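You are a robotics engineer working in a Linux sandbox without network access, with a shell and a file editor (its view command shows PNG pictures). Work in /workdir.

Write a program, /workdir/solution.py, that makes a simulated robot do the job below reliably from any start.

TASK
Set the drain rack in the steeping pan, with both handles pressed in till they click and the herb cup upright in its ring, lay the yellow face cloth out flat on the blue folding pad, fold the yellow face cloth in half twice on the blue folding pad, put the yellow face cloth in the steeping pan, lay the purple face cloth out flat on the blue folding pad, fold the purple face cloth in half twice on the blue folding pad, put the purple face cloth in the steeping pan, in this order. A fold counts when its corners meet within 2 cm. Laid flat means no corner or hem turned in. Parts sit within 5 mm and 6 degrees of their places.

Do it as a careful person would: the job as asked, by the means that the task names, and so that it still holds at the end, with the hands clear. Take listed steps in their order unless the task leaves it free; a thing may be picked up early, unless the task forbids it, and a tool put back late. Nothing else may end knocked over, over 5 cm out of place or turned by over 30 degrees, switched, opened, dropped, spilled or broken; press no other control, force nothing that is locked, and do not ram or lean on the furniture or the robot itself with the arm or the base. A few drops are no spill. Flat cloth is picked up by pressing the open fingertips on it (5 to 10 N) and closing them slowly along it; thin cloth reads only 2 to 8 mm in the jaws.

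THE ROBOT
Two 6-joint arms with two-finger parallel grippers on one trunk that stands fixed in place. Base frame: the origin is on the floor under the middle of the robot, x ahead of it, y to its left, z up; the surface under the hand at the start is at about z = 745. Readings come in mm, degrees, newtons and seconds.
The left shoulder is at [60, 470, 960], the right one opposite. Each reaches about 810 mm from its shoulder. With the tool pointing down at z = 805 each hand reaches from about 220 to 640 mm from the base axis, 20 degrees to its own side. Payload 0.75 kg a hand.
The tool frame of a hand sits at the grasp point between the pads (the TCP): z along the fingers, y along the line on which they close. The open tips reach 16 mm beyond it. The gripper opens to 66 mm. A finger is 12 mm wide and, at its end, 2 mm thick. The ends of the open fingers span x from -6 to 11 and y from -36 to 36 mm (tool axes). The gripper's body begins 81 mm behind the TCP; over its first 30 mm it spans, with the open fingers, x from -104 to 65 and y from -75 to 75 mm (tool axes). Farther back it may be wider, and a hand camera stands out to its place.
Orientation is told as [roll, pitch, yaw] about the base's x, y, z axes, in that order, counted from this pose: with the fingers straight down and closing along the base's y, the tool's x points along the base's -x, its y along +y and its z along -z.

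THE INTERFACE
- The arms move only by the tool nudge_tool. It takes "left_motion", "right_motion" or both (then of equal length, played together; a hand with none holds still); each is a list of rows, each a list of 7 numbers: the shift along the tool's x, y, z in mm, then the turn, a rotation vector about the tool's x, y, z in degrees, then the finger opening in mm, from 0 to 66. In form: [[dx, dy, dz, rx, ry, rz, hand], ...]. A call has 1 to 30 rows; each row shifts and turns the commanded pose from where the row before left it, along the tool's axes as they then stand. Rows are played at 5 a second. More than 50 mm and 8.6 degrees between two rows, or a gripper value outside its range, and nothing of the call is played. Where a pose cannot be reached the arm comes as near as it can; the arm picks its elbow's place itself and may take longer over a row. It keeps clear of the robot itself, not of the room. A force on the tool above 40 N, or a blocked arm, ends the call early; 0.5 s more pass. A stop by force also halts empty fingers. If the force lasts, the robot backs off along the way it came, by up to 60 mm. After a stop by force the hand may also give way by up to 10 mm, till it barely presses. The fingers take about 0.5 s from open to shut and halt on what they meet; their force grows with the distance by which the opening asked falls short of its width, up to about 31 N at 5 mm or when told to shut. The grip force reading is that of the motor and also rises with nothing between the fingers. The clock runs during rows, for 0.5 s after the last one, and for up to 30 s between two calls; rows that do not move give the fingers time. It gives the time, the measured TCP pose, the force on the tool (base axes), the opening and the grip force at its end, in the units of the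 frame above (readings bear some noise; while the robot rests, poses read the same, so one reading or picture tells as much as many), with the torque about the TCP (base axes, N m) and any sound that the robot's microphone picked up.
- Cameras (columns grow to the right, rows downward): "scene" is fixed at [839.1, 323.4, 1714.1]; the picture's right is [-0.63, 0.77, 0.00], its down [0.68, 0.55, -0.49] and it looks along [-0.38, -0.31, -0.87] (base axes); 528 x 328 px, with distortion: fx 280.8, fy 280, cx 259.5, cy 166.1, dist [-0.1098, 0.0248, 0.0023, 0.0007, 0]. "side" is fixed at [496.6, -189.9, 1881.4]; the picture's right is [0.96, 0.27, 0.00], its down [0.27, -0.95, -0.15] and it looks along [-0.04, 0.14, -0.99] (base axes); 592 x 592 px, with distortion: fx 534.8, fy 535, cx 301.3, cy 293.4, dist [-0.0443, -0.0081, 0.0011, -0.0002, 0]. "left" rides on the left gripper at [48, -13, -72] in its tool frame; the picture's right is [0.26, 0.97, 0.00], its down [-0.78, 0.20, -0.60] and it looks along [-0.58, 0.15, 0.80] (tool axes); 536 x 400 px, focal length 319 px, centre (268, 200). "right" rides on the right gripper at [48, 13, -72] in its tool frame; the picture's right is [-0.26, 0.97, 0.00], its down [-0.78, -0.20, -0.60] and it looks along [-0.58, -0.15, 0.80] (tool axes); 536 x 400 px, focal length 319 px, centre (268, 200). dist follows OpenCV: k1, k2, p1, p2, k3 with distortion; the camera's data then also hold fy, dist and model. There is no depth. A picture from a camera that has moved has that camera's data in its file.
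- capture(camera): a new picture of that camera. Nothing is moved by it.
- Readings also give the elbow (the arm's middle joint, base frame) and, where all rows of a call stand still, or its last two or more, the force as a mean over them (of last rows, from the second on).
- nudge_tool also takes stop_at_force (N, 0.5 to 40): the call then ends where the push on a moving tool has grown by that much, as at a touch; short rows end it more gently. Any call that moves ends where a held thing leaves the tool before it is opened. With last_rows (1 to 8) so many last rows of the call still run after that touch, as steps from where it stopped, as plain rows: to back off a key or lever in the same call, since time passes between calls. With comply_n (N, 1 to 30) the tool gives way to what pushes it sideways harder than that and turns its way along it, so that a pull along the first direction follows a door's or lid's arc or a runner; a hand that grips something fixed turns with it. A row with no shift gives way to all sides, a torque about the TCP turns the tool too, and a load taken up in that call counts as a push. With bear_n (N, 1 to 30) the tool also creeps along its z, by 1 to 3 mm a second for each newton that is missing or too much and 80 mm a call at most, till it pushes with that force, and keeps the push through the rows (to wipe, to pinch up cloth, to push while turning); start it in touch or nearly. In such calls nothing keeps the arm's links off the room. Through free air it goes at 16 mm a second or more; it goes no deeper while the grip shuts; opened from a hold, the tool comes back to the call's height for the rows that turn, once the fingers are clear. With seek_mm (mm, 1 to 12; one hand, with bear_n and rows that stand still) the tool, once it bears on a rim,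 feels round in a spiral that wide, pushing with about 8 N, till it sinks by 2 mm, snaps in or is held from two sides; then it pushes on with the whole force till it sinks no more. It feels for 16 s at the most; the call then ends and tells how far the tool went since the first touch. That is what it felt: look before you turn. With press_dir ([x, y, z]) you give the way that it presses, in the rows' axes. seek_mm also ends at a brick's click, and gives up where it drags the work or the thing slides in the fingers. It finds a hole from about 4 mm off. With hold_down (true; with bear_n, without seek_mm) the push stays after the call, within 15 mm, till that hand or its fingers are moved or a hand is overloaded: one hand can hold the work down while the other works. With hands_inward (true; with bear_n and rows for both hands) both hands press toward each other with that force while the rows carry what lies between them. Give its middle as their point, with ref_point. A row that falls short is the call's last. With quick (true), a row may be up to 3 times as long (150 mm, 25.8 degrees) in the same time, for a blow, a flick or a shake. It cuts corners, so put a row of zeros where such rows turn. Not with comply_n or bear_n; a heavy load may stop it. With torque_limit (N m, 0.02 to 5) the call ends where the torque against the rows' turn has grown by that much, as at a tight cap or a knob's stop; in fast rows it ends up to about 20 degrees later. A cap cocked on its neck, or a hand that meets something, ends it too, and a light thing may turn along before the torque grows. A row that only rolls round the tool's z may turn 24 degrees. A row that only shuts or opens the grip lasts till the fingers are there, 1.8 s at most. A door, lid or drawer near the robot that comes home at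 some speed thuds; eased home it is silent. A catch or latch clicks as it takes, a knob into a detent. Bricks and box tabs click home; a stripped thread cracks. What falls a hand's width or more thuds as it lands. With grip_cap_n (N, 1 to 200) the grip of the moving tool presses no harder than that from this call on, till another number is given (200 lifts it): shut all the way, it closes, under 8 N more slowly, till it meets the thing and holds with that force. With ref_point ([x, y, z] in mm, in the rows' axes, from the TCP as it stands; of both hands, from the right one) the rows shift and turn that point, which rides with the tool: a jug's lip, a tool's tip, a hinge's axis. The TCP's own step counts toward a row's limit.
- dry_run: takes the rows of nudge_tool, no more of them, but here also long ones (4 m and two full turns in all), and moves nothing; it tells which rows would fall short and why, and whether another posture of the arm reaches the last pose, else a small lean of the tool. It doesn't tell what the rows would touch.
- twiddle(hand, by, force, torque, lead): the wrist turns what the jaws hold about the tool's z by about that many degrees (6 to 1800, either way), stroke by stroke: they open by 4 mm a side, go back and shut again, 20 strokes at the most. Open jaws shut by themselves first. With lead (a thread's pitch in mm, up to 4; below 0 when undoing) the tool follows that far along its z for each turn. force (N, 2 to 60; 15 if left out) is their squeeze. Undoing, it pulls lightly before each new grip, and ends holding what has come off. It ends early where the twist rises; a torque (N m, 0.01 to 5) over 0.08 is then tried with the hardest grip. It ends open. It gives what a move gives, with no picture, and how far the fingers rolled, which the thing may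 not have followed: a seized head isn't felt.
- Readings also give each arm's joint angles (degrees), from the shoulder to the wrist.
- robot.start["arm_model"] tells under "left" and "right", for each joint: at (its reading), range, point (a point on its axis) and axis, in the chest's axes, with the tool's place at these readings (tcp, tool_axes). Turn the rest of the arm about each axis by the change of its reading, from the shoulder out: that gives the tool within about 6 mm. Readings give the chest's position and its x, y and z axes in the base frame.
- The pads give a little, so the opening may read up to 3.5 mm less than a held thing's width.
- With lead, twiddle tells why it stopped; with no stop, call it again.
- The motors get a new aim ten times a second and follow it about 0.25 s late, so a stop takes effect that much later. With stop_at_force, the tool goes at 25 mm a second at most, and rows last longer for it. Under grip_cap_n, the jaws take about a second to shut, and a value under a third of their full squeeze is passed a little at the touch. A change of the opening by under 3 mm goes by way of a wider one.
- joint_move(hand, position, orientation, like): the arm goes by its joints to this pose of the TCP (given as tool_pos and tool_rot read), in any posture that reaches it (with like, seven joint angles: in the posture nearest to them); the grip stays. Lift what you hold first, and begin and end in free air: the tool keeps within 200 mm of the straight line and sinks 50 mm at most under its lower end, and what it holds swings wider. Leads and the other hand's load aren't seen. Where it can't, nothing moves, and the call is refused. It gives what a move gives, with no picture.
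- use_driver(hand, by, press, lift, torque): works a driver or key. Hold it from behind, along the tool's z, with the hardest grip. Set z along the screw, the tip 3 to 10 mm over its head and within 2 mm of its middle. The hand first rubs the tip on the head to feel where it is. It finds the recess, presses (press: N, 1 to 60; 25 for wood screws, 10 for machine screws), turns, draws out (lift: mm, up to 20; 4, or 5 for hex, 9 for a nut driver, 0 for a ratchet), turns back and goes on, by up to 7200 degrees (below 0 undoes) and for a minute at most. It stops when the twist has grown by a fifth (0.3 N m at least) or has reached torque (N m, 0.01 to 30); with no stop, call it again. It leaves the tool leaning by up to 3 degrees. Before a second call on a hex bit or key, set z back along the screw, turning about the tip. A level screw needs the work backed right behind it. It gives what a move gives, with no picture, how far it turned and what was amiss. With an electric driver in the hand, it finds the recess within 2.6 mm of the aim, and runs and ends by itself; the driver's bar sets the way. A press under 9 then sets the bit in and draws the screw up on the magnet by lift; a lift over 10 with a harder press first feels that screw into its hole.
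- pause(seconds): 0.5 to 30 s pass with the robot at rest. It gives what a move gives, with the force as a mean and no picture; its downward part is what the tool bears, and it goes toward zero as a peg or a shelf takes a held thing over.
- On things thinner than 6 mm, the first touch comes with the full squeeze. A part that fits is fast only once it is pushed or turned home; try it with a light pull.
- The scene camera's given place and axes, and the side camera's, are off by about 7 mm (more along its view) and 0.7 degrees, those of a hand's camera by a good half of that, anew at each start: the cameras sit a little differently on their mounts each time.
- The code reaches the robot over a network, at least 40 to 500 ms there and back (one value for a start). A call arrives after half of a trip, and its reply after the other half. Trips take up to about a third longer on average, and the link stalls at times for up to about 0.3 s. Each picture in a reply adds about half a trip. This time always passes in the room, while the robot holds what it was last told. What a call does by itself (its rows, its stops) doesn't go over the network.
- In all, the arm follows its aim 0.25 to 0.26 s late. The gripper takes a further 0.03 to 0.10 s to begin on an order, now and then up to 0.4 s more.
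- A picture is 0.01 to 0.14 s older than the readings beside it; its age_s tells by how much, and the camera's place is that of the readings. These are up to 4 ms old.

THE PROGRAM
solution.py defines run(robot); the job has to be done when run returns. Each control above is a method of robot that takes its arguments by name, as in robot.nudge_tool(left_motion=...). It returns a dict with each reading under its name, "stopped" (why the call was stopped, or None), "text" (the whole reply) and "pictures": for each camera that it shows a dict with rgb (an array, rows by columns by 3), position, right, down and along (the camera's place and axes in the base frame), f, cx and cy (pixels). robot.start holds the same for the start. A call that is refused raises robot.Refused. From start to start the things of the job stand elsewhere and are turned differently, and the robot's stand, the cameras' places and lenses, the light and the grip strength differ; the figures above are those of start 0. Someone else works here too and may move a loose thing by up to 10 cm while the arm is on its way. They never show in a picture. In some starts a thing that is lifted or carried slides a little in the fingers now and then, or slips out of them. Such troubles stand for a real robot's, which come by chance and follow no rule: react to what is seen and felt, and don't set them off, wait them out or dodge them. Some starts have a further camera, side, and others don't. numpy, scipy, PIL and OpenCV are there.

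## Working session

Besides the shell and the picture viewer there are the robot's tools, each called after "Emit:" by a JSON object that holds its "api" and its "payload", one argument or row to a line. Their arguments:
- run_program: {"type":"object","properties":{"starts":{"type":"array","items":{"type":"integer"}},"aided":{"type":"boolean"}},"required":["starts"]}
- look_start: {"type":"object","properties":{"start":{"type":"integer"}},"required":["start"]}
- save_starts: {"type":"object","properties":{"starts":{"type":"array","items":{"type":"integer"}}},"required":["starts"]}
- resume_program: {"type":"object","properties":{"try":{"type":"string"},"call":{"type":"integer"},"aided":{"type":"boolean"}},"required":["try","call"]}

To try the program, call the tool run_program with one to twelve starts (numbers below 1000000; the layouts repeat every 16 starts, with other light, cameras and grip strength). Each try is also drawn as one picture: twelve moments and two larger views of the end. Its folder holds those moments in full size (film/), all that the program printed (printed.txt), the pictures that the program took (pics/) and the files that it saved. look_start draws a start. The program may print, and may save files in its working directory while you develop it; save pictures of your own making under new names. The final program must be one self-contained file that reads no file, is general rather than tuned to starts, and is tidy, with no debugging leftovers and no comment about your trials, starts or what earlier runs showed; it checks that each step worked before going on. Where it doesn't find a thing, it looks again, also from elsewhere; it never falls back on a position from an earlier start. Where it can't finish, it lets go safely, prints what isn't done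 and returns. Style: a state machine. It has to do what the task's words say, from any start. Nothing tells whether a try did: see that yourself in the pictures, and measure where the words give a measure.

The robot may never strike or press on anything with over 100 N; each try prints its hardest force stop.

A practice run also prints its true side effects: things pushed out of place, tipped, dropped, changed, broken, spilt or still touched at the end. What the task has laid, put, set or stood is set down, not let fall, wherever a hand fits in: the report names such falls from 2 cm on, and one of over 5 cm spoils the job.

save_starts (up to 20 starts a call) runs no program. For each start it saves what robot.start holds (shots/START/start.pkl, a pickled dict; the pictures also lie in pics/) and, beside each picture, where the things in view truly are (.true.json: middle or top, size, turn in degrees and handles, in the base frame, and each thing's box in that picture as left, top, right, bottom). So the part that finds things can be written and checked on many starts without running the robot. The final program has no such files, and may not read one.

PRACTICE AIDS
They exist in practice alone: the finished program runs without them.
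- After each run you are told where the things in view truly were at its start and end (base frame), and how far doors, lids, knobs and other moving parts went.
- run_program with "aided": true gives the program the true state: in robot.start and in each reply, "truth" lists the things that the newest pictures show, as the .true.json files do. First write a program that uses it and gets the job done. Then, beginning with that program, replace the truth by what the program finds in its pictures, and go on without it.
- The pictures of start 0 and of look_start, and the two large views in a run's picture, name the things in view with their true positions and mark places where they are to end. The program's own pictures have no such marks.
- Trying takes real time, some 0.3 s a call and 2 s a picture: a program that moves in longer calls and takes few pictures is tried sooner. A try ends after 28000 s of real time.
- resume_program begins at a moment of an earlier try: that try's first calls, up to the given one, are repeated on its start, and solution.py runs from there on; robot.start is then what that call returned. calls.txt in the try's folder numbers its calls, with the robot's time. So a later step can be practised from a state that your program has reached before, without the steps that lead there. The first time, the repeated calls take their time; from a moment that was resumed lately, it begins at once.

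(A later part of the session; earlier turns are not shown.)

```bash
cd /workdir; cat src/45_parts.py src/50_grasp.py src/70_cloth_vision.py; grep -n -B1 -A22 "def let_go" src/75_cloth.py
```

```text
# ---------------------------------------------------------------- seeing the handles, the cup and the pan

HANDLE_LENGTH, CUP_HEIGHT = 67.0, 58.0
KNOB = ((0.0, 8.8), (-0.4, 10.6), (-1.4, 12.2), (-3.0, 13.3), (-4.9, 13.6), (-16.5, 13.6))
SHANK = (((-17.0, 4.9), (-45.0, 4.9)), ((-45.0, 7.8), (-48.0, 7.8)), ((-48.0, 5.0), (-66.0, 5.0), (-67.0, 4.0)))
CUP = ((0.0, 18.0), (-CUP_HEIGHT, 18.0))
FINGER_OUTLINE = np.array([(x, y + flare, z) for x in (-8, 13) for y, z, flare in
                           ((-1, 19, 0), (4, 19, 0), (-1, -55, 0), (4, -55, 62))])


def finger_mask(picture):
    """The pixels of a hand's picture that its own fingers cover."""
    mask = np.zeros(picture.rgb.shape[:2], np.uint8)
    for side in (-1, 1):
        points = picture.tool.apply((FINGER_OUTLINE + vec(0, picture.opening / 2, 0)) * (1, side, 1))
        cv2.fillConvexPoly(mask, cv2.convexHull(np.clip(picture.project(points), -3000, 3000).astype(np.int32)), 1)
    return mask > 0


def darkness(picture):
    return -np.log(cv2.GaussianBlur(picture.rgb.max(2).astype(np.float32), (0, 0), 0.7) + 8)


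def blackness(picture):
    """Darkness that does not count where it has the colour of a cloth or of the cup."""
    smooth = cv2.GaussianBlur(picture.rgb, (0, 0), 1.0)
    coloured = np.max([likeness(smooth, colour) for colour in ("yellow", "purple", "green")], 0) > 0.2
    return np.where(coloured, np.minimum(darkness(picture), -4.8), darkness(picture))


def greenness(picture):
    return 0.3 * likeness(cv2.GaussianBlur(picture.rgb, (0, 0), 0.7), "green")


def contour(picture, pose, profiles):
    """For each convex piece of a round thing: points along its free outline, and the normals there in the picture."""
    hulls = []
    for profile in profiles:
        points = np.vstack([circle(UP * z, radius, 36) for z, radius in profile])
        corners = cv2.convexHull(picture.project(pose.apply(points)).astype(np.float32), returnPoints=False).ravel()
        loop = points[np.append(corners, corners[0])]
        along = np.append(0, np.cumsum(np.linalg.norm(np.diff(loop, axis=0), axis=1)))
        points = np.column_stack([np.interp(np.linspace(0, along[-1], 40, endpoint=False), along, column) for column in loop.T])
        hulls.append((points, picture.project(pose.apply(points)).astype(np.float32)))
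    result = []
    for points, pixels in hulls:
        normals = (np.roll(pixels, -1, 0) - np.roll(pixels, 1, 0)) @ np.array([[0, -1], [1, 0]])
        normals *= np.sign(((pixels - pixels.mean(0)) * normals).sum()) / np.linalg.norm(normals, axis=1, keepdims=True)
        free = [all(cv2.pointPolygonTest(other, tuple(map(float, pixel)), True) < -1 for _, other in hulls[1:]
                    if other is not pixels) or not result for pixel in pixels]
        result.append((points[free], normals[free]))
    return result


def fit_round(views, field, profiles, pose, reach):
    """The pose of a round thing's top that fits its outline best, and how well it does.

    A view is a picture and the frame that the pose is given in. The field is higher on the first piece than round it;
    further pieces only differ from their ground. Reach bounds three shifts and two tilts along the pose's axes.
    """
    fields = [np.where(finger_mask(picture), np.nan, field(picture)) for picture, _ in views]
    reach, pivot = vec(*reach), UP * -9.0
    random = np.random.default_rng(0)
    best, trials = np.zeros(5), random.uniform(-1, 1, (4 ** np.count_nonzero(reach) * 4 + 300, 5))

    def poses(changes):
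        spins = Rotation.from_rotvec(changes[:, 3:] * reach[3:] @ np.eye(2, 3), degrees=True).as_matrix()
        return pose.apply(changes[:, :3] * reach[:3] + pivot - spins @ pivot), pose.R @ spins

    for gap in (2.0, 1.4, 1.0, 0.7, 0.6, 0.6):
        trials[0] = best
        tops, axes = poses(trials)
        scores = -0.03 * ((trials * (reach > 0)) ** 2).sum(1)
        for (picture, frame), values in zip(views, fields):
            camera = frame.inverse() @ picture.pose
            across = max(gap * picture.K[0, 0] / norm(tops[0] - camera.p), 1.2)
            for piece, (points, normals) in enumerate(contour(picture, frame @ Pose(tops[0], axes[0]), profiles)):
                pixels = picture.project(tops[:, None] + points @ axes.transpose(0, 2, 1), camera)
                contrast = np.nan_to_num(sample(values, pixels - across * normals) - sample(values, pixels + across * normals))
                gains = 0.5 * np.tanh(np.abs(contrast) / 0.25) if piece else np.tanh(contrast / 0.5)
                scores = scores + gains.sum(1) / 40 / len(views)
                if piece == 0 and len(profiles) > 1:
                    values = cv2.fillConvexPoly(values.copy(), (pixels[0] + 3 * normals).astype(np.int32), np.nan)
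        elite = trials[np.argsort(-scores)[:max(12, len(trials) // 100)]]
        best = elite[0]
        trials = np.clip(random.multivariate_normal(best, np.cov(elite.T) + 1e-4 * np.eye(5), 400), -1, 1)
    return Pose(*(part[0] for part in poses(best[None]))), float(scores.max())


BENCH = Chart(vec(484, -220), vec(266, 480), 2.0)
RIM_Z = 795.0
RIM_INNER, RIM_OUTER = vec(107.0, 147.0), vec(115.5, 155.5)


def level_view(picture, field, chart, z):
    return sample(np.where(finger_mask(picture), np.nan, field(picture)), picture.project(chart.points(z)))


def moved(image, shift):
    """The image's values at each cell plus a shift in cells."""
    return cv2.warpAffine(image, np.array([[1, 0, shift[0]], [0, 1, shift[1]]], float), image.shape[::-1],
                          flags=cv2.INTER_LINEAR | cv2.WARP_INVERSE_MAP, borderValue=np.nan)


def spot_uprights(pictures, field, radius, z, count):
    """The places on the bench where the pictures agree best on a round thing at this height, with scores."""
    total, views = np.zeros(BENCH.xy.shape[:2]), np.zeros(BENCH.xy.shape[:2])
    for picture in pictures:
        view = level_view(picture, field, BENCH, z)
        inside, rim, outside = (np.array([moved(view, way) for way in circle(np.zeros(3), (radius + more) / BENCH.step, 16)])
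                                for more in (-3, -0.5, 6))
        rings = np.tanh((np.maximum(inside, rim) - outside) / 0.2)
        seen = np.isfinite(rings).sum(0) >= 14
        rings = np.nan_to_num(rings)
        total += seen * np.minimum(rings[:8], rings[8:]).mean(0)
        views += seen
    score = total / (views + 0.3) * (BENCH.xy[..., 0] > 250)
    found = []
    for _ in range(count):
        cell = np.unravel_index(np.argmax(score), score.shape)
        found.append((vec(*BENCH.xy[cell], z), float(score[cell])))
        score[np.linalg.norm(BENCH.xy - BENCH.xy[cell], axis=2) < 25] = -1
    return found


def spot_pan(pictures):
    """The pan's rough pose, from the light band of its rim, and how clearly that shows."""
    total, views = np.zeros(BENCH.xy.shape[:2], np.float32), np.zeros(BENCH.xy.shape[:2], np.float32)
    for picture in pictures:
        view = -level_view(picture, darkness, BENCH, RIM_Z)
        ridges = np.array([view - np.maximum(moved(view, way), moved(view, -way)) for way in circle(np.zeros(3), 3.5, 8)[:4]])
        total += np.nan_to_num(np.tanh(np.maximum(ridges.max(0), 0) / 0.1))
        views += np.isfinite(ridges).all(0)
    band = total / (views + 0.5)
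    band -= cv2.GaussianBlur(band, (0, 0), 6)
    rim = rectangle((RIM_INNER + RIM_OUTER) / 2, step=2, corner=15)[0]
    ranked = []
    for yaw in np.arange(0, 180, 2.0):
        kernel = np.zeros((201, 201), np.float32)
        cells = (100 + rim @ turn(UP * yaw).T / BENCH.step).round().astype(int)
        kernel[cells[:, 1], cells[:, 0]] = 1
        _, score, _, cell = cv2.minMaxLoc(cv2.filter2D(band, -1, kernel / kernel.sum(), borderType=cv2.BORDER_CONSTANT))
        ranked.append((score, yaw, cell))
    score, yaw, cell = max(ranked)
    return Pose(vec(*BENCH.place(cell), PAD_Z), turn(UP * yaw)), score


def fit_pan(pictures, pan, reach=6.0):
    """The pan's pose, with its origin on its floor, from both edges of its rim; also how clearly they show."""
    inner, outward = rectangle(RIM_INNER, RIM_Z - PAD_Z, 6, 15)
    outer = inner + outward * (RIM_OUTER - RIM_INNER)[0]
    offsets = np.arange(-reach - 8, reach + 8.1, 0.25)
    for _ in range(2):
        gains = np.zeros((len(inner), len(offsets)))
        for picture in pictures:
            light = -np.where(finger_mask(picture), np.nan, darkness(picture))
            facing = ((inner - pan.inverse().apply(picture.pose.p)) * outward).sum(1) > 30
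            for edge, sign in ((inner, facing[:, None]), (outer, facing[:, None] - 1.0)):
                line = sample(light, picture.project(pan.apply(edge[:, None] + offsets[:, None] * outward[:, None])))
                gains[:, 4:-4] += np.nan_to_num(np.tanh(sign * (line[:, 8:] - line[:, :-8]) / 0.2))
        lever = np.column_stack([outward[:, :2], np.cross(inner, outward)[:, 2] / 150])
        best = np.zeros(3)
        for span in (reach, reach / 5):
            trials = best + np.stack(np.meshgrid(*[np.linspace(-span, span, 13)] * 3), -1).reshape(-1, 3)
            columns = np.clip((trials @ lever.T - offsets[0]) / 0.25, 0, len(offsets) - 1).round().astype(int)
            scores = gains[np.arange(len(inner)), columns].mean(1)
            best = trials[np.argmax(scores)]
        pan = pan @ Pose(vec(*best[:2], 0), turn(UP * math.degrees(best[2] / 150)))
    return pan, float(scores.max()) / len(pictures)


# ---------------------------------------------------------------- choosing a grasp

PADS = vec(2.5, 0.0, 6.5)
HAND_BODY = np.array([(x, y, -81) for x in (-104, -60, 0, 65) for y in (-75, -35, 0, 35, 75)]
                     + [(x, y, -62) for x in (35, 65) for y in (-35, 0, 35)], float)
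FINGER_BODY = np.array([(x * widen, flare * part, z) for x in (-6, 11) for part in (0, 0.5, 1)
                        for z, flare, widen in ((17, 3, 1), (8, 10, 1.1), (0, 17, 1.2), (-15, 28, 1.5), (-40, 40, 2))])


def gripping(point, R):
    return Pose(point - R @ PADS, R)


def clearance(pose, opening, posts):
    """The least distance of the hand from the table and from posts given as (x, y, top, radius)."""
    fingers = FINGER_BODY + vec(0, opening / 2, 0)
    points = pose.apply(np.vstack([HAND_BODY, fingers, fingers * (1, -1, 1)]))
    posts = np.reshape(posts, (-1, 4))
    gaps = np.maximum(np.linalg.norm(points[:, None, :2] - posts[:, :2], axis=2) - posts[:, 3], points[:, 2:] - posts[:, 2])
    return min(gaps.min(initial=99), points[:, 2].min() - PAD_Z - PLATE_Z)


def merit(hand, pose, opening, posts, rise=30.0):
    """How well a pose suits: clear of things, within reach also a little higher, and not twisted far."""
    margin = min(hand.margin(pose), hand.margin(pose.shifted(UP * rise)))
    twist = abs(wrap(bearing(np.cross(pose.R[:, 1], UP)) - bearing(pose.p - hand.shoulder)))
    room = clearance(pose, opening, posts)
    strain = max(hand.stretch(pose.shifted(UP * rise)) - 540, 0)
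    return min(room, 14) + 3 * min(room - 4, 0) + 4 * min(margin, 0) - 0.04 * twist - 0.15 * strain


def best_azimuth(hand, point, lean, opening, posts):
    outward = bearing(point - hand.shoulder)
    return max((merit(hand, gripping(point, tilted(azimuth, lean)), opening, posts), azimuth)
               for azimuth in outward + np.arange(-120, 121, 10.0))


def plan_transfer(hand, source, target, opening, posts):
    """One lean and two azimuths for taking an upright thing at one place and setting it at another."""
    plans = []
    for lean in range(0, 51, 5):
        (first, take), (second, put) = (best_azimuth(hand, point, lean, opening, posts) for point in (source, target))
        plans.append((first + second - 0.3 * abs(lean - 15), lean, take, put))
    return max(plans)[1:]


# ---------------------------------------------------------------- seeing a cloth

TOP_VIEW = Chart(vec(530, 0), vec(340, 720), 2.0)
CLOTH_Z = PAD_Z + 2
SIDE = 277.0


def robot_mask(picture):
    """The pixels that the robot's arms and fingers may cover."""
    mask = np.zeros(picture.rgb.shape[:2], np.uint8) if picture.tool is None else finger_mask(picture).astype(np.uint8)
    for *centre, radius in picture.balls:
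        ray = centre - picture.pose.p
        if ray @ picture.pose.R[:, 2] > radius:
            across = Rotation.align_vectors([unit(ray)], [UP])[0].apply(circle(np.zeros(3), radius, 12))
            cv2.fillConvexPoly(mask, np.clip(picture.project(centre + across), -3000, 3000).astype(np.int32), 1)
    return mask > 0


def colour_field(picture, colour):
    """Above zero where a pixel has the colour, and NaN where the robot hides what is there."""
    field = likeness(cv2.GaussianBlur(picture.rgb, (0, 0), 0.7), colour)
    return np.where(robot_mask(picture) & (field < 0.3), np.nan, field)


def enclosed(points):
    return cv2.contourArea(np.array(points)[:, :2].astype(np.float32))


class Corner:
    """A bend of an outline: where its edges meet, which way it points, and how like a cloth's own corner it is."""

    def __init__(self, rim, index):
        arms = [rim[(index + way * np.arange(3, 21)) % len(rim)] for way in (1, -1)]
        middles = [arm.mean(0) for arm in arms]
        ways = [unit(arm[-7:].mean(0) - arm[:7].mean(0)) for arm in arms]
        meeting = middles[0] + ways[0] * np.linalg.lstsq(np.transpose(ways), middles[1] - middles[0], rcond=1e-3)[0][0]
        bow = max(np.abs(np.cross(arm - middle, way)).max() for arm, middle, way in zip(arms, middles, ways))
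        self.index = index
        self.angle = abs(angle_about(UP, *ways))
        self.outward = -unit(ways[0] + ways[1])
        self.bluntness = np.linalg.norm(rim - meeting, axis=1).min()
        self.point = meeting if self.bluntness < 6 else rim[index]
        self.neatness = math.exp(-((self.angle - 90) / 22) ** 2 - (self.bluntness / 10) ** 2 - (bow / 5) ** 2)


class Patch:
    """The part of the worktop that has a colour in all pictures that show it."""

    def __init__(self, pictures, colour, z=CLOTH_Z):
        points = TOP_VIEW.points(z)
        field = np.fmin.reduce([sample(colour_field(picture, colour), picture.project(points)) for picture in pictures])
        mask = opened(np.nan_to_num(field, nan=-1) > 0, 1)
        mask = ndimage.binary_fill_holes(largest(cv2.morphologyEx(mask.astype(np.uint8), cv2.MORPH_CLOSE, disc(2))))
        self.cells = points[mask]
        self.area = len(self.cells) * TOP_VIEW.step ** 2
        self.unseen = points[mask & ndimage.binary_dilation(np.isnan(field) & ~mask, iterations=2)]
        self.inside = TOP_VIEW.step * (ndimage.distance_transform_edt(mask) - ndimage.distance_transform_edt(~mask))
        self.found = self.area > 2500
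        if self.found:
            self.middle = self.cells.mean(0)
            self.rim = self.trace(mask, z)
            self.corners = [Corner(self.rim, index) for index in self.bends()]

    @staticmethod
    def trace(mask, z):
        """The outline, anticlockwise and in steps of 2 mm."""
        cells = max(cv2.findContours(mask.astype(np.uint8), cv2.RETR_EXTERNAL, cv2.CHAIN_APPROX_NONE)[0], key=len)[::-1, 0]
        xy = ndimage.gaussian_filter1d(TOP_VIEW.place(cells), 1, axis=0, mode="wrap")
        run = np.cumsum(np.linalg.norm(xy - np.roll(xy, 1, 0), axis=1))
        steps = np.arange(0, run[-1], 2.0)
        return np.column_stack([*(np.interp(steps, run, part, period=run[-1]) for part in xy.T), np.full(len(steps), z)])

    def bends(self):
        ahead, back = (np.roll(self.rim, shift, 0) - self.rim for shift in (-13, 13))
        angles = np.degrees(np.arctan2(np.cross(ahead, back)[:, 2], (ahead * back).sum(1))) % 360
        return np.flatnonzero((angles == ndimage.minimum_filter1d(angles, 27, mode="wrap")) & (angles < 150))

    def depth(self, points):
        """How far points lie inside the outline."""
        return np.nan_to_num(sample(self.inside, TOP_VIEW.cell(points)), nan=-99)

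    def stray(self, a, b):
        """How far the outline strays from the straight line between two corners, by the way round that strays less."""
        away = np.abs(np.cross(np.roll(self.rim, -a.index, 0) - a.point, unit(b.point - a.point))[:, 2])
        return min(part.max() for part in np.split(away, [(b.index - a.index) % len(away)]))

    def quad(self):
        """The four corners that span the most of it, anticlockwise from the near right one; None if it has fewer."""
        four = max(itertools.combinations(self.corners, 4), key=lambda four: enclosed([c.point for c in four]), default=None)
        if four is None:
            return None
        first = int(np.argmin([corner.point[0] + corner.point[1] for corner in four]))
        return four[first:] + four[:first]

    def lies_flat(self):
        """True if the outline is a whole square with four sharp corners."""
        quad = self.quad()
        if quad is None or min(corner.neatness for corner in quad) < 0.3:
            return False
        points = np.array([corner.point for corner in quad])
        sides = np.linalg.norm(points - np.roll(points, 1, 0), axis=1)
        return sides.min() > max(0.915 * sides.max(), 0.92 * SIDE) and self.area > 0.955 * SIDE ** 2


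def hanging_length(picture, colour, top):
    """How far a cloth hangs down from the point where it is held."""
    rows, columns = np.nonzero(opened(np.nan_to_num(colour_field(picture, colour), nan=-1) > 0.2, 2))
    if len(rows) < 50:
        return 0.0
    rays = picture.rays(np.column_stack([columns, rows]))
    points = picture.pose.p + rays * ((rays[:, :2] @ (top - picture.pose.p)[:2]) / (rays[:, :2] ** 2).sum(1))[:, None]
    near = np.linalg.norm((points - top)[:, :2], axis=1) < 130
    return float(top[2] - points[near, 2].min(initial=top[2]))


def find_pad(pictures):
    """The pose of the blue pad, or None unless its outline shows whole."""
    patch = Patch(pictures, "blue", PAD_Z)
    if patch.area < 30000:
        return None
    centre, size, angle = cv2.minAreaRect(patch.rim[:, :2].astype(np.float32))
    if np.abs(vec(*size) - PAD_HALF.sum()).max() > 25:
        return None
    return Pose(vec(*centre, PAD_Z), turn(UP * wrap(angle, 90)))
266-
267:    def let_go(self, exits, width=58.0):
268-        """Open the hands and rise. An exit tells the level way to leave by, and which finger stays: 1 the rear one, -1 the front one."""
269-        steps, widths = {}, np.linspace(0, width, 5)[1:]
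270-        for hand, (way, still) in exits.items():
271-            closing = hand.pose.R[:, 1] * np.sign(hand.pose.R[:, 1] @ way) * still
272-            poses = [hand.pose.shifted(closing * max(each - hand.opening, 0) / 2 + UP * 0.2 * step) for step, each in enumerate(widths)]
273-            poses += [poses[-1].shifted(way * share + UP * rise) for share, rise in ((0.33, 3), (0.67, 7), (1, 14), (1.1, 40), (1.1, 70), (1.1, 100))]
274-            commands = hand.commands([hand.within_reach(pose) for pose in poses], False)
275-            steps[hand] = list(zip(commands, [*widths, *[width] * 6]))
276-        if self.body.play(steps):
277-            self.body.grip(exits, width, 0.4)
278-            self.body.travel({hand: [hand.pose.shifted(UP * 90)] for hand in exits}, speed=130, ease=False)
279-
280-    def recover(self):
281-        """After a setback: lower whatever is still held, and let go."""
282-        held = {hand: level(hand.tips, PAD_Z + 25) for hand in self.body.hands if holds(hand)}
283-        ways = {hand: [holding(hand, point, bearing(point - hand.shoulder))] for hand, point in held.items() if hand.tips[2] > point[2] + 15}
284-        if ways:
285-            self.body.travel(ways, speed=120, free=False)
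286-        low = {hand: STRAIGHT_UP for hand in self.body.hands if hand.tips[2] < PAD_Z + 120 or hand.asked < 20}
287-        if low:
288-            self.let_go(low)
289-        self.place = np.mean(list(held.values()), 0) if ways else self.place
```

```bash
cd /workdir && cat src/[1-8]*.py > solution.py && ./py -m py_compile solution.py && wc solution.py && (timeout 200 ./py tmp/f2.py 2>&1 | tail -20); grep -n -i -E "truth|debug|TODO|open\(|pickle|imwrite" solution.py | head
```

```text
  2385  14339 120771 solution.py
(445, 55) even 1 0 9s {'gap': (3, 2), 'margin': (23, 6), 'clear': (13, 6)} None
SETBACK the pinch did not take the layers well
(445, 55) fold2 1 0 14s {'gap': (35, 1), 'margin': (2, 8), 'clear': (-7, 7)} None
(445, 55) gap2 1 0 3s {'gap': (-60, 2), 'margin': (-3, 2), 'clear': (39, 1)} inf
SETBACK the pinch did not take the layers well
(445, 55) stow 1 0 17s {'gap': (-38, 1), 'margin': (-3, 8), 'clear': (-3, 7)} None
SETBACK the pinch did not take the layers well
(445, 55) stow 1 0 17s {'gap': (62, 2), 'margin': (-3, 8), 'clear': (-7, 6)} None
(445, 55) pan 3 0 0s {'gap': (149, 1), 'margin': (11, 1), 'clear': (29, 1)} 1.0
(445, -95) fold1 1 2 28s {'gap': (69, 11), 'margin': (-9, 12), 'clear': (-5, 8)} None
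(445, -95) gaps 1 0 4s {'gap': (79, 1), 'margin': (19, 1), 'clear': (77, 2)} [[16.0, -13.0], [16.0, -7.0]]
(445, -95) even 1 0 9s {'gap': (3, 2), 'margin': (20, 6), 'clear': (13, 6)} None
SETBACK the pinch did not take the layers well
(445, -95) fold2 1 0 14s {'gap': (29, 1), 'margin': (5, 6), 'clear': (-7, 7)} None
(445, -95) gap2 1 0 3s {'gap': (-66, 2), 'margin': (-3, 2), 'clear': (34, 1)} inf
SETBACK the pinch did not take the layers well
(445, -95) stow 1 0 14s {'gap': (-51, 1), 'margin': (7, 6), 'clear': (-6, 7)} None
SETBACK the pinch did not take the layers well
(445, -95) stow 1 0 15s {'gap': (88, 2), 'margin': (6, 6), 'clear': (-9, 7)} None
(445, -95) pan 3 0 0s {'gap': (213, 1), 'margin': (12, 1), 'clear': (26, 1)} 1.0
1896:    def work_open(self):
2333:        self.laundry.work_open()
```

```bash
cd /workdir && cat src/75_cloth.py
```

```text
# ---------------------------------------------------------------- pinching and carrying a cloth

LAYER, FLAP = 6.0, 26.0
GENTLE_GRIP, FIRM_GRIP = 12, 24
# Corners are numbered near right, far right, far left, near left; gaps and shifts are told as (away, leftward).
# The inner layer of the second fold comes out too long, so it is set off by about half of that beforehand.
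HEM_GAPS, END_GAP, STACK_SHIFT = np.array([[3.5, -12.0], [3.5, -11.0]]), vec(4.0, -6.0), vec(3.5, 0.0)
DRAW_SLIP, FOLD_CREEP, SLACK = 6.0, 1.0, 14.0
CURLS = {1: vec(3.0, 2.5), 2: vec(3.0, 0.0), 3: vec(1.0, 1.5)}
# The least that the jaws read on two hems, on two layers doubled, on four hems, and on a bunch.
TWO_HEMS, DOUBLED, FOUR_HEMS, BUNCHED = 3.2, 5.1, 7.5, 8.2
STRAIGHT_UP = (np.zeros(3), 0)


def at_tips(point, R):
    return Pose(point - R @ TIP_MIDDLE, R)


def holding(hand, point, azimuth, lean=10.0):
    """The shut fingertips at a point, leant away from the shoulder by at least so much and as far as reach asks."""
    twist = wrap(azimuth - bearing(point - hand.shoulder))
    lean = min(lean, 0.28 * (norm((point - hand.shoulder)[:2]) - 200))
    steepest = min(38 + 0.4 * max(point[2] - PAD_Z - 10, 0), 68)
    while True:
        pose = at_tips(point, hand.aim(point, lean, 0, twist))
        if hand.stretch(pose) < LONGEST - 20 or lean >= steepest:
            return pose
        lean += 2


def turnover(start, end, rise):
    """Points over which a hem is turned; they end in a shallow glide, which keeps the upper layer taut."""
    span = end - level(start, end[2])
    return [end - span * (1 - share) + UP * rise * height
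            for share, height in ((0.08, 0.6), (0.25, 1), (0.45, 1), (0.68, 0.5), (0.85, 0.17), (1, 0))]


def holds(hand):
    return hand.asked < 1 and hand.opening > 0.7


def widest(points):
    """The greatest level distance between two of the points."""
    return max(norm((a - b)[:2]) for a, b in itertools.combinations(points, 2))


def pressing_way(hand, pose):
    """Where a soft arm has to aim, for each mm of press, to push straight down."""
    return -UP - 0.7 * unit((pose.p - hand.shoulder) * (1, 1, 0))


def easiest_lean(hand, pose_for, leans):
    """The cost and the pose of the lean that strains the arm least."""
    options = []
    for lean in leans:
        pose = pose_for(lean)
        strain = hand.stretch(pose) - LONGEST
        options.append((0.25 * abs(lean - 12) + 0.5 * max(strain + 40, 0) + 20 * max(strain + 4, 0), lean, pose))
    return min(options, key=lambda option: option[0])


class Pinch:
    """A way to take up cloth: the outer fingertip stands at a point, the inner one a span farther in and raised by a roll.

    With an advance, the outer fingertip slides that far in under the hems before the fingers shut."""

    def __init__(self, hand, point, inward, span, roll, press, advance=0.0, leans=range(-20, 39, 4)):
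        across = np.cross(inward, UP)
        self.hand, self.inward, self.span, self.press, self.advance = hand, inward, span, press, advance
        self.azimuth = bearing(across * np.sign(across @ (point - hand.shoulder)))
        outer_tip = vec(FINGER_TIP[0], -np.sign(heading(self.azimuth + 90) @ inward) * span / 2, FINGER_TIP[2])

        def pose_for(lean):
            R = turn(across * roll) @ tilted(self.azimuth, lean)
            return Pose(point - R @ outer_tip, R)

        self.cost, self.lean, self.pose = easiest_lean(hand, pose_for, leans)
        self.spot = self.pose.apply(TIP_MIDDLE)


class CornerPinch(Pinch):
    """A pinch beside a corner, with the outer fingertip so far inside the outline; below zero it stands beyond the hem."""

    def __init__(self, hand, patch, corner, azimuth, span, inside, z):
        over_hem = inside < 0
        across, inward = heading(azimuth), heading(azimuth + 90)
        inward = -inward * np.sign(inward @ corner.outward)
        spots = patch.cells[np.linalg.norm(patch.cells - corner.point, axis=1) < 66 + inside]
        outer, inner = (np.array([patch.depth(spots + side * span / 2 * inward + edge * across) for edge in (-5, 5)]) for side in (-1, 1))
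        if over_hem:
            footing = np.minimum(inner.min(0), 10) - np.abs(outer.max(0) - inside)
        else:
            footing = np.minimum(np.minimum(inner, outer).min(0), inside)
        best = np.argmax(2 * footing - np.linalg.norm(spots - corner.point, axis=1))
        super().__init__(hand, level(spots[best], z) - span / 2 * inward, inward, span, 5 * over_hem, 6.0)
        self.corner, self.over_hem = corner, over_hem
        self.anchor = self.spot if over_hem else self.spot + inward * span / 2
        self.tab = FLAP if over_hem else (self.anchor - corner.point) @ inward


class Laundry:
    """Lays a cloth out, folds it and puts it in the pan."""

    def __init__(self, body, pad, colour, shelf, posts):
        self.body, self.pad, self.colour, self.shelf, self.posts = body, pad, colour, shelf, posts
        self.place, self.patch, self.pictures, self.hung, self.layered = None, None, {}, 0.0, False
        self.hangs, self.misses, self.best, self.idle, self.dice = 0, 0, 0.0, 0, np.random.default_rng(0)
        self.dropped, self.shut_at, self.rejects, self.snags = pad.p, {}, 0, 0
        self.corners, self.axes, self.hem_length, self.swatches, self.beside_fold = None, None, SIDE, {}, None

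    def ground(self, point):
        """The height of what the cloth lies on."""
        if np.all(np.abs(self.shelf.inverse().apply(point)[:2]) < RIM_INNER):
            return self.shelf.p[2]
        return PAD_Z if np.all(np.abs(self.pad.inverse().apply(point)[:2]) < PAD_HALF) else TABLE_Z

    def rough_place(self):
        patch = Patch([self.body.look(name) for name in self.body.fixed[-1:]], self.colour, 765)
        return patch.middle if patch.found else None

    def inspect(self, distance=480.0):
        """Look from above until the cloth's whole outline has been seen."""
        body, pictures = self.body, []
        if body.adrift:
            body.gather()
        target = self.rough_place() if self.place is None else self.place
        for attempt in range(4):
            if target is None:
                break
            near = [hand for hand in body.hands if norm((target - hand.shoulder)[:2]) < 800]
            ways = {hand: [parked(hand)] for hand in body.hands}
            for hand in near:
                lean = np.clip((norm((target - hand.shoulder)[:2]) - 520) / 7, -28, 14)
                point = level(target, PAD_Z) + vec(0, hand.sign * (480 - distance) / 2, 0)
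                ways[hand] = [hand.viewpoint(point, distance - 80 * (len(near) == 1), lean, 0, (0, 25, -25, 0)[attempt])]
            body.travel(ways, speed=220, spin=38, opening=OPEN)
            self.pictures = {hand: body.look(hand) for hand in near}
            pictures += self.pictures.values()
            patch = Patch(pictures, self.colour)
            if attempt == 0 and self.patch is not None:
                self.check_fingers(patch)
            if patch.found and (len(patch.unseen) < 6 or attempt == 3):
                self.patch, self.place = patch, patch.middle
                return patch
            target = (patch.middle + patch.unseen.mean(0)) / 2 if patch.found else self.rough_place()
        self.place = None
        raise Setback(f"the {self.colour} cloth was not seen")

    def check_fingers(self, patch):
        """Cloth that shows at a fingertip, and moves in the picture when the finger does, has stayed on it."""
        for hand, picture in self.pictures.items():
            before = colour_field(picture, self.colour)
            tips = picture.project(picture.tool.apply(FINGER_TIP * [[1, -1, 1], [1, 1, 1]]))
            beside = (tips[:, None] + circle(np.zeros(3), 16)[:, :2]).reshape(-1, 2)
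            lying = (patch.depth(picture.at_height(beside, CLOTH_Z)) > 0) & (len(self.pictures) > 1 and patch.area > 16000)
            if ((sample(before, beside) > 0.3) & ~lying).sum() < 4:
                continue
            self.body.grip([hand], 20, 0.8)
            after = colour_field(self.body.look(hand), self.colour)
            if (before * after < -0.3).sum() > 1200:
                self.snags += 1
                if self.snags > 2:
                    raise Impasse(f"the {self.colour} cloth does not come off a fingertip")
                self.pull_free(hand)
                raise Setback(f"the {self.colour} cloth stayed on a fingertip")

    def pull_free(self, hand):
        """Trail the cloth over the pad, take it with the other hand close behind this one, and draw this one out of it."""
        body, other, azimuth = self.body, self.body.other(hand), -hand.sign * 90
        start, spot, end = (vec(410, hand.sign * y, PAD_Z + z) for y, z in ((-110, 270), (15, 4), (100, 18)))
        body.travel({hand: [holding(hand, vec(380, hand.sign * 100, PAD_Z + 370), azimuth, 35)], other: [parked(other)]})
        body.go(hand, holding(hand, start, azimuth, 35), holding(hand, end, azimuth, 42), speed=130, opening=24)
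        taking = holding(other, spot, -azimuth, 35)
        body.go(other, taking.shifted(vec(0, other.sign * 40, 80)), taking.shifted(UP * 10), speed=120, opening=OPEN, free=False)
        self.bear_down({other: taking}, {other: 6})
        body.grip([other], 0, 2.4)
        body.go(hand, hand.pose.shifted(-150 * hand.pose.R[:, 2]), speed=60, free=False)
        self.let_go({other: STRAIGHT_UP})
        self.place, self.hung = spot, 0.0

    def allows(self, plan):
        if plan.cost >= 200 or plan.hand.margin(plan.pose) <= 0:
            return False
        return clearance(plan.pose.shifted(UP * 12), plan.span, np.add(self.posts, (0, 0, 12, 0))) > -3

    def pinches(self, hand, corner, liking):
        """The pinches that a hand can make at a corner, the best first; after misses, of the other kind and turned otherwise."""
        outward, plans = bearing(corner.point - hand.shoulder), []
        if norm((corner.point - hand.shoulder)[:2]) > 740:
            return []
        span, inside = min(44 + 4 * self.misses, 56), 18 if self.layered else (-6, 5)[self.misses % 2]
        for twist in range(-85, 86, 10):
            plan = CornerPinch(hand, self.patch, corner, outward + twist, span, inside, max(self.ground(corner.point), PAD_Z))
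            plan.cost += liking(plan.azimuth) + 0.05 * abs(twist) + self.dice.uniform(0, 8 * self.misses)
            plans.append(plan)
        return sorted(filter(self.allows, plans), key=lambda plan: plan.cost)

    def pinch_pair(self, left, right):
        """Pinches at two corners for both hands at once, closing across the line between them; None if there are none."""
        toward = bearing(right.point - left.point)
        plans = [self.pinches(hand, corner, lambda azimuth: 0.5 * abs(wrap(azimuth - wish)))[:8]
                 for hand, corner, wish in zip(self.body.hands, (left, right), (toward, toward + 180))]
        for pair in sorted(itertools.product(*plans), key=lambda pair: pair[0].cost + pair[1].cost):
            if self.body.gap({plan.hand: plan.pose for plan in pair}) > 20:
                return pair
        return None

    def bear_down(self, aims, presses):
        """Go down until each hand stays behind its aim by its press, in mm."""
        downs = {hand: pressing_way(hand, aim) for hand, aim in aims.items()}
        lacks = presses
        for _ in range(3):
            aims = {hand: aims[hand].shifted(lack * downs[hand]) for hand, lack in lacks.items()}
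            if not aims or self.body.travel({hand: [aim] for hand, aim in aims.items()}, speed=40, free=False, ease=False):
                break
            lacks = {hand: presses[hand] - (hand.pose.p[2] - aim.p[2]) for hand, aim in aims.items()}
            lacks = {hand: lack for hand, lack in lacks.items() if lack > 2.5}

    def pinch(self, *plans, grip=GENTLE_GRIP):
        """Press the open fingertips down, shut them slowly, and lift a little. A bunch of cloth needs a firmer grip than a hem."""
        body = self.body
        high = 16 if self.patch.area < 0.45 * SIDE ** 2 and isinstance(plans[0], CornerPinch) else 6
        ways = {hand: [parked(hand)] * 2 for hand in body.hands}
        ways.update({plan.hand: [plan.pose.shifted(UP * 70), plan.pose.shifted(UP * (high + 14))] for plan in plans})
        for plan in plans:
            plan.hand.asked = plan.span
        body.travel(ways, speed=200, spin=38)
        body.travel({plan.hand: [plan.pose.shifted(UP * high)] for plan in plans}, speed=60, free=False)
        aims = {}
        for plan in plans:
            off = plan.hand.tips - plan.spot
            top = max(min(self.ground(plan.spot) - PAD_Z, 0), off[2] - high - 3)
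            aims[plan.hand] = plan.pose.shifted(UP * top - off * (0.5, 0.5, 0) * (top <= 0))
        for share in (1.0, 0.7, 0.4):
            self.bear_down(aims, {plan.hand: plan.press * share for plan in plans})
            slides = {plan.hand: [plan.hand.goal.shifted(plan.inward * plan.advance)] for plan in plans if plan.advance > 1 and share == 1}
            if slides:
                body.travel(slides, speed=25, free=False, ease=False)
            steps = [*np.linspace(1, 0, round(max(hand.asked for hand in aims) / 5.5) + 2)[1:], 0, 0]
            if not body.play({hand: [(hand.command.shifted(-0.1 * (k + 1) * UP), step * hand.asked) for k, step in enumerate(steps)]
                              for hand in aims}, grip_cap_n=grip):
                break
            for hand in aims:
                hand.asked, aims[hand] = hand.opening, hand.pose
        else:
            body.grip(aims, 0, 1.0)
        self.shut_at = {hand: hand.tips for hand in aims}
        body.travel({hand: [hand.pose.shifted(UP * 22)] for hand in aims}, speed=70, free=False, ease=False)
        self.misses = 0 if all(map(holds, aims)) else self.misses + 1
        if self.misses:
            raise Setback("the pinch caught no cloth")
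        self.layered = False
        bunched = [hand for hand in aims if hand.opening > BUNCHED and grip < FIRM_GRIP]
        if bunched:
            body.grip(bunched, 0, 0.8, grip_cap_n=FIRM_GRIP)

    def carry(self, ways, **options):
        """Move with the cloth; a stop that leaves it in the fingers is tried once more."""
        if self.body.travel(ways, **options) and all(map(holds, ways)):
            ahead = min(int(np.argmin([norm(pose.p - hand.pose.p) for pose in way])) for hand, way in ways.items())
            self.body.travel({hand: way[ahead:] for hand, way in ways.items()}, **dict(options, speed=70, spin=20))
        if not all(map(holds, ways)):
            raise Setback("the cloth slipped out of the fingers")

    def let_go(self, exits, width=58.0):
        """Open the hands and rise. An exit tells the level way to leave by, and which finger stays: 1 the rear one, -1 the front one."""
        steps, widths = {}, np.linspace(0, width, 5)[1:]
        for hand, (way, still) in exits.items():
            closing = hand.pose.R[:, 1] * np.sign(hand.pose.R[:, 1] @ way) * still
< truncated lines 272-423 >
...0 - R @ hand.mount.p, R)]
                          for hand, (corner, axes) in corners.items()}, speed=220, spin=38, opening=OPEN)
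        return {hand: self.body.look(hand) for hand in corners}

    def ends(self):
        """For each end of the first fold: the hand there, its upper and its lower corner, and the ways inward."""
        return (self.body.left, 2, 3, self.axes * [[1], [-1]]), (self.body.right, 1, 0, self.axes)

    def learn_corners(self):
        """Note where the corners of the flat cloth lie, and the pattern beside them."""
        body, flat = self.body, np.array([corner.point for corner in self.patch.quad()])
        leftward = unit(flat[3] + flat[2] - flat[0] - flat[1])
        self.corners, self.axes = flat, np.array([np.cross(leftward, UP), leftward])
        pictures = list(self.pictures.values())
        near = self.from_above({hand: (flat[lower], axes) for hand, _, lower, axes in self.ends()})
        body.travel({hand: [hand.viewpoint(flat[upper] + 30 * (axes[1] - axes[0]), 270, 10)]
                     for hand, upper, _, axes in self.ends()}, speed=220, spin=38)
        pictures += [*near.values(), *map(body.look, body.hands)]
        hems = [np.array([unit(flat[j] - flat[k]) for j in (k ^ 1, 3 - k)]) for k in range(4)]
        self.swatches = {k: Swatch(pictures, self.colour, flat[k], hems[k]) for k in (1, 2, 3)}
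        self.beside_fold = Swatch(pictures, self.colour, flat[3], hems[3], ((30, 78), (30, 95)))
        for hand, _, lower, axes in self.ends():
            seen = outline_corner(near[hand], self.colour, flat[lower], axes)
            if seen is not None and norm(seen - flat[lower]) < 10:
                self.corners[lower] = seen
        self.hem_length = norm(self.corners[3] - self.corners[0])

    def fold_once(self):
        """Lay the far hem a little short of the near one, and toward the right: the second fold takes that up again."""
        self.learn_corners()
        flat, (away, leftward) = self.corners, self.axes
        plans = [self.hem_pinch(hand, flat[upper], axes[1], -away) for hand, upper, _, axes in self.ends()]
        self.pinch(*plans)
        ways, aside = {}, (flat[0] + flat[3] - flat[1] - flat[2]) @ leftward / 2 + HEM_GAPS[:, 1].mean()
        for plan, (hand, _, lower, axes) in zip(plans, self.ends()):
            shut, flap = self.shut_at[hand], (24 if hand.opening < 3.2 else 34) + 3 * hand.sign
            end = shut + away * ((flat[lower] - shut) @ away + flap) + leftward * (aside + hand.sign)
            points = turnover(shut, level(end, PAD_Z + 21), 60)
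            azimuths = bearing(axes[1]) + wrap(plan.azimuth - bearing(axes[1])) * vec(1, 0.6, 0.2, 0, 0, 0)
            ways[hand] = [holding(hand, point, azimuth, 20) for point, azimuth in zip(points, azimuths)]
        self.set_down(ways, {hand: STRAIGHT_UP for hand in ways})
        self.place = (flat[0] + flat[3]) / 2 + away * SIDE / 4

    def stroke(self, strokes):
        """Slide the upper layer under lightly pressed fingertips. A stroke names the upper and the lower corner, the ways inward, and a shift."""
        body, poses, press = self.body, {}, 3.0
        for hand, (upper, lower, axes, _) in strokes.items():
            overhang = np.maximum(axes @ (self.corners[lower] - self.corners[upper]), 0)
            point = level(self.corners[upper] + (overhang + 30) @ axes, PAD_Z + 2 * LAYER)
            poses[hand] = holding(hand, point, bearing(point - hand.shoulder), 0)
        body.travel({hand: [pose.shifted(UP * rise) for rise in (70, 14)] for hand, pose in poses.items()}, speed=190, spin=38, opening=18)
        self.bear_down(poses, dict.fromkeys(poses, press))
        ends = {hand: hand.pose.shifted(shift + 2 * unit(shift)) for hand, (*_, shift) in strokes.items()}
        aims = {hand: end.shifted(press * pressing_way(hand, end)) for hand, end in ends.items()}
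        for _ in range(3):
            if not aims or body.travel({hand: [aim] for hand, aim in aims.items()}, speed=30, free=False, ease=False):
                break
            lacks = {hand: level(ends[hand].p - hand.pose.p, 0) for hand in aims}
            aims = {hand: aims[hand].shifted(lack) for hand, lack in lacks.items() if norm(lack) > 2.5}
        body.travel({hand: [hand.pose.shifted(UP * rise) for rise in (12, 60)] for hand in poses}, speed=80, free=False, ease=False)

    def place_upper(self, upper, pictures, axes):
        """Move an upper corner to where its pattern shows, less the curl that a pinch leaves; False if it does not show."""
        found = self.swatches[upper].find(pictures, self.corners[upper], axes)
        if found is not None:
            self.corners[upper] = found + CURLS[upper] @ axes
        return found is not None

    def place_lower(self, lower, upper, pictures, axes):
        """Move a lower corner to where it shows best in front of the upper one, or else to under that one."""
        corners, sights = self.corners, [(6.0, None)]
        for picture in pictures:
            seen = lower_corner(picture, self.colour, corners[lower], axes)
            if seen is not None:
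                sights.append((axes[0] @ (picture.at_height(picture.project(corners[upper]), seen[2]) - seen), seen))
        seen = max(sights, key=lambda sight: sight[0])[1]
        corners[lower] = corners[lower] + axes[0] * max(axes[0] @ (corners[upper] - corners[lower]) - 2, 0) if seen is None else seen

    def first_gaps(self):
        """How far the left and the right upper corner lie off the lower ones; None if one of them does not show."""
        corners, before, leftward = self.corners, self.corners.copy(), self.axes[1]
        for (_, upper, lower, axes), gap in zip(self.ends(), HEM_GAPS):
            corners[upper] = level(corners[lower] + gap @ self.axes, CLOTH_Z + 12)
            self.place_upper(upper, self.pictures.values(), axes)
        above = self.from_above({hand: (corners[upper], axes) for hand, upper, _, axes in self.ends()})
        for hand, upper, lower, axes in self.ends():
            pictures = [above[hand], self.pictures.get(hand, above[hand])]
            if not (self.place_upper(upper, pictures[:1], axes) or self.place_upper(upper, pictures[1:], axes)):
                return None
            self.place_lower(lower, upper, pictures, axes)
        if norm(corners[3] - corners[0]) > self.hem_length + 5:
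            corners[::3] += np.outer((before - corners)[::3] @ leftward, leftward)
        return np.array([self.axes @ (corners[upper] - corners[lower]) for _, upper, lower, _ in self.ends()])

    def even_hem(self, errors):
        """Stroke the upper corners of the first fold back by their errors."""
        self.stroke({hand: (*end, -error @ self.axes) for (hand, *end), error in zip(self.ends(), errors)})

    def edge_point(self, point, inward):
        """Where a line through a point first meets the outline, on its way inward."""
        offsets = self.patch.rim - point
        beside = (np.abs(offsets @ np.cross(inward, UP)) < 8) & (np.abs(offsets @ inward) < 40)
        return level(point + inward * (offsets[beside] @ inward).min(initial=20), PAD_Z)

    def check_grip(self, hand, least, most):
        """Take a pinch back unless the jaws read between two widths."""
        self.rejects = 0 if least < hand.opening < most else self.rejects + 1
        if self.rejects:
            raise Setback("the pinch did not take the layers well")

    def take_end(self):
        """Pinch both layers in the middle of the strip's left end; taken doubled, they best keep their offset."""
        hand, inward = self.body.left, -self.axes[1]
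        point = self.edge_point(self.corners[3] + 0.23 * SIDE * self.axes[0], inward)
        plan = Pinch(hand, point - 4 * inward, inward, OPEN, 24.0, 6.5, 2.5 + self.rejects % 2, leans=[3])
        self.pinch(plan)
        self.check_grip(hand, TWO_HEMS if self.rejects else DOUBLED, BUNCHED if self.rejects < 2 else 2 * BUNCHED)
        return plan

    def watch_end(self):
        """Bring the right camera to the strip's right end, and place the two corners there; tells how the upper one is off, if it shows."""
        hand, corners, before = self.body.right, self.corners, self.corners[1].copy()
        self.body.go(hand, hand.viewpoint(before + (5, 35) @ self.axes, 310, -3), speed=220, spin=38, opening=OPEN)
        pictures = [self.body.look(hand)]
        if not self.place_upper(1, pictures, self.axes):
            return np.zeros(2)
        corners[0] += corners[1] - before
        self.place_lower(0, 1, pictures, self.axes)
        return self.axes @ (corners[1] - corners[0]) - END_GAP

    def even_end(self):
        """Drawing the strip pulls its upper layer along; stroke that back while the left hand gives slack."""
        for _ in range(2):
            error = self.watch_end()
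            if np.all(np.abs(error) < 5):
                return
            self.stroke({self.body.right: (1, 0, self.axes, -error @ self.axes)})
            self.corners[1] -= 0.8 * error @ self.axes
        self.watch_end()

    def fold_twice(self):
        """Draw the strip to where the left hand reaches all of it, and lay its left end on the right one."""
        hand, plan, corners, (away, leftward) = self.body.left, self.take_end(), self.corners, self.axes
        draw = leftward * np.clip(-80 - corners[1][1], 22, 135)
        flap, overhang, back = (42, 11.5, 2.5) if hand.opening > DOUBLED else (22, 15.5, 5.5)
        drawn = self.shut_at[hand] + draw
        start = drawn - SLACK * leftward
        for point, rise in ((drawn, 24), (start, 20)):
            self.carry({hand: [at_tips(point + UP * rise, plan.pose.R)]}, speed=70, free=False)
        corners += draw
        corners[0] -= DRAW_SLIP * leftward
        self.even_end()
        corners[1] -= FOLD_CREEP * leftward
        inner = vec(away @ (corners[2] - corners[3]), -overhang)
        aim = level(corners[:2].mean(0) + (STACK_SHIFT - inner / 2) @ self.axes, CLOTH_Z + 3 * LAYER + 2)
        short = 16.0
        end = level(aim + away * (away @ (start - corners[3]) - back) + leftward * (flap + short), PAD_Z + 32)
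        R = turn(away * -26) @ tilted(bearing(away), plan.lean)
        self.carry({hand: [at_tips(point, R) for point in turnover(start, end, 55)]}, speed=90, free=False)
        corners[3] = aim + leftward * self.guide(aim, short, end, R)
        corners[2] = corners[3] + inner @ self.axes
        self.body.go(self.body.right, parked(self.body.right), speed=220, spin=38)
        self.let_go({hand: (-leftward, 1)})
        self.place = corners[1] + (away + leftward) * SIDE / 4

    def guide(self, aim, short, point, R):
        """Draw the held end on until the pattern beside the fold says that its corner will fall on the aim; tells what it lacks."""
        hand, leftward = self.body.left, self.axes[1]
        for look in range(5):
            seen = self.beside_fold.find([self.body.look(self.body.right)], level(aim + short * leftward, PAD_Z + 24), self.axes)
            short = short if seen is None else leftward @ (seen - aim)
            if -5 < short < 2 or look == 4:
                break
            step, before = np.clip(0.9 * short, -15, 25), hand.tips
            point = point + leftward * (leftward @ (before - point) - step)
            self.carry({hand: [at_tips(point, R)]}, speed=40, free=False)
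            short -= leftward @ (before - hand.tips)
        return short

    def second_gap(self):
        """The greatest distance between the four corners. The hidden ones lie as the fold left them, and fill the outline."""
        hand, corners, axes, before = self.body.right, self.corners, self.axes, self.corners[3].copy()
        if self.breadth(self.patch) > SIDE / 2 + 30:
            return math.inf
        self.place_upper(3, self.pictures.values(), axes)
        picture = self.from_above({hand: (corners[3], axes)})[hand]
        if not self.place_upper(3, [picture], axes):
            return math.inf
        corners[2] += (axes @ (corners[3] - before) * (0.5, 1)) @ axes
        outline = outline_corner(picture, self.colour, corners[3] - UP * LAYER, axes, [np.arange(16, 35, 3)] * 2)
        if outline is None:
            return math.inf
        for axis in axes:
            inside = (corners - outline) @ axis
            shifts = np.maximum(-inside[1:3], 0)
            shifts[inside[1:3].argmin()] -= max(inside.min() - 2, 0)
            corners[1:3] += shifts[:, None] * axis
        return widest(corners)

    @staticmethod
    def breadth(patch):
        return max(cv2.minAreaRect(patch.rim[:, :2].astype(np.float32))[1])

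    # ---- putting it in the pan

    def scoop(self):
        """Slide a finger under all four near hems beside the corners, and lift them."""
        hand, (inward, leftward) = self.body.right, self.axes
        innermost = max(self.corners[0], self.corners[3], key=lambda corner: corner @ leftward)
        point = self.edge_point(innermost + 28 * leftward, inward)
        more = min(self.rejects, 2)
        advance = np.clip((self.corners[0] - point) @ inward + 3, 2, 14) + 2.5 * more
        plan = Pinch(hand, point - 5 * inward, inward, OPEN, 20.0, 3.5 + 1.2 * more, advance)
        self.pinch(plan, grip=FIRM_GRIP)
        self.check_grip(hand, FOUR_HEMS - 0.5 * self.rejects, OPEN)
        self.carry({hand: [at_tips(self.shut_at[hand] + 12 * inward + UP * 60, plan.pose.R)]}, speed=70)
        return plan

    def stow(self):
        """Take the folded cloth by its hems and lay it on the rack."""
        hand, plan = self.body.right, self.scoop()
        shut, inward, middle = self.shut_at[hand], plan.inward, np.mean([corner.point for corner in self.patch.quad()], 0)
        swing = turn(UP * wrap(wrap(bearing(self.shelf.R[:, 1]), 180) - plan.azimuth))
        floor, way = self.shelf.p, swing @ inward
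        last = floor + swing @ level(shut - middle, 0) + way * 8 + UP * 22
        drop, high = SIDE / 2 - 15, PAD_Z + SIDE / 2 + 110
        first, R = level(last + way * 130, floor[2]), plan.pose.R
        self.carry({hand: [at_tips(level(shut + inward * 25, PAD_Z + drop), R), at_tips(level(shut + inward * 35, high), R),
                           at_tips(level(first, high), swing @ R), at_tips(first + UP * (drop + 15), swing @ R)]}, speed=110)
        self.carry({hand: [at_tips(point, swing @ R) for point in (level(last + way * 45, floor[2] + 0.6 * drop), last)]}, speed=70, free=False)
        self.let_go({hand: (-8 * way, 0.4)}, 62)
        self.corners = (self.corners - level(shut, PAD_Z)) @ swing.T + level(last, floor[2])
        self.place, self.axes = floor, self.axes @ swing.T

    def lies_in_pan(self):
        """True if the cloth lies on the rack, and no corner of it stands out."""
        patch = Patch(self.pictures.values(), self.colour, self.shelf.p[2] + 2 * LAYER)
        return patch.found and self.breadth(patch) < SIDE / 2 + 30 and np.all(np.abs(self.shelf.inverse().apply(patch.rim)[:, :2]) < RIM_INNER + 4)
```

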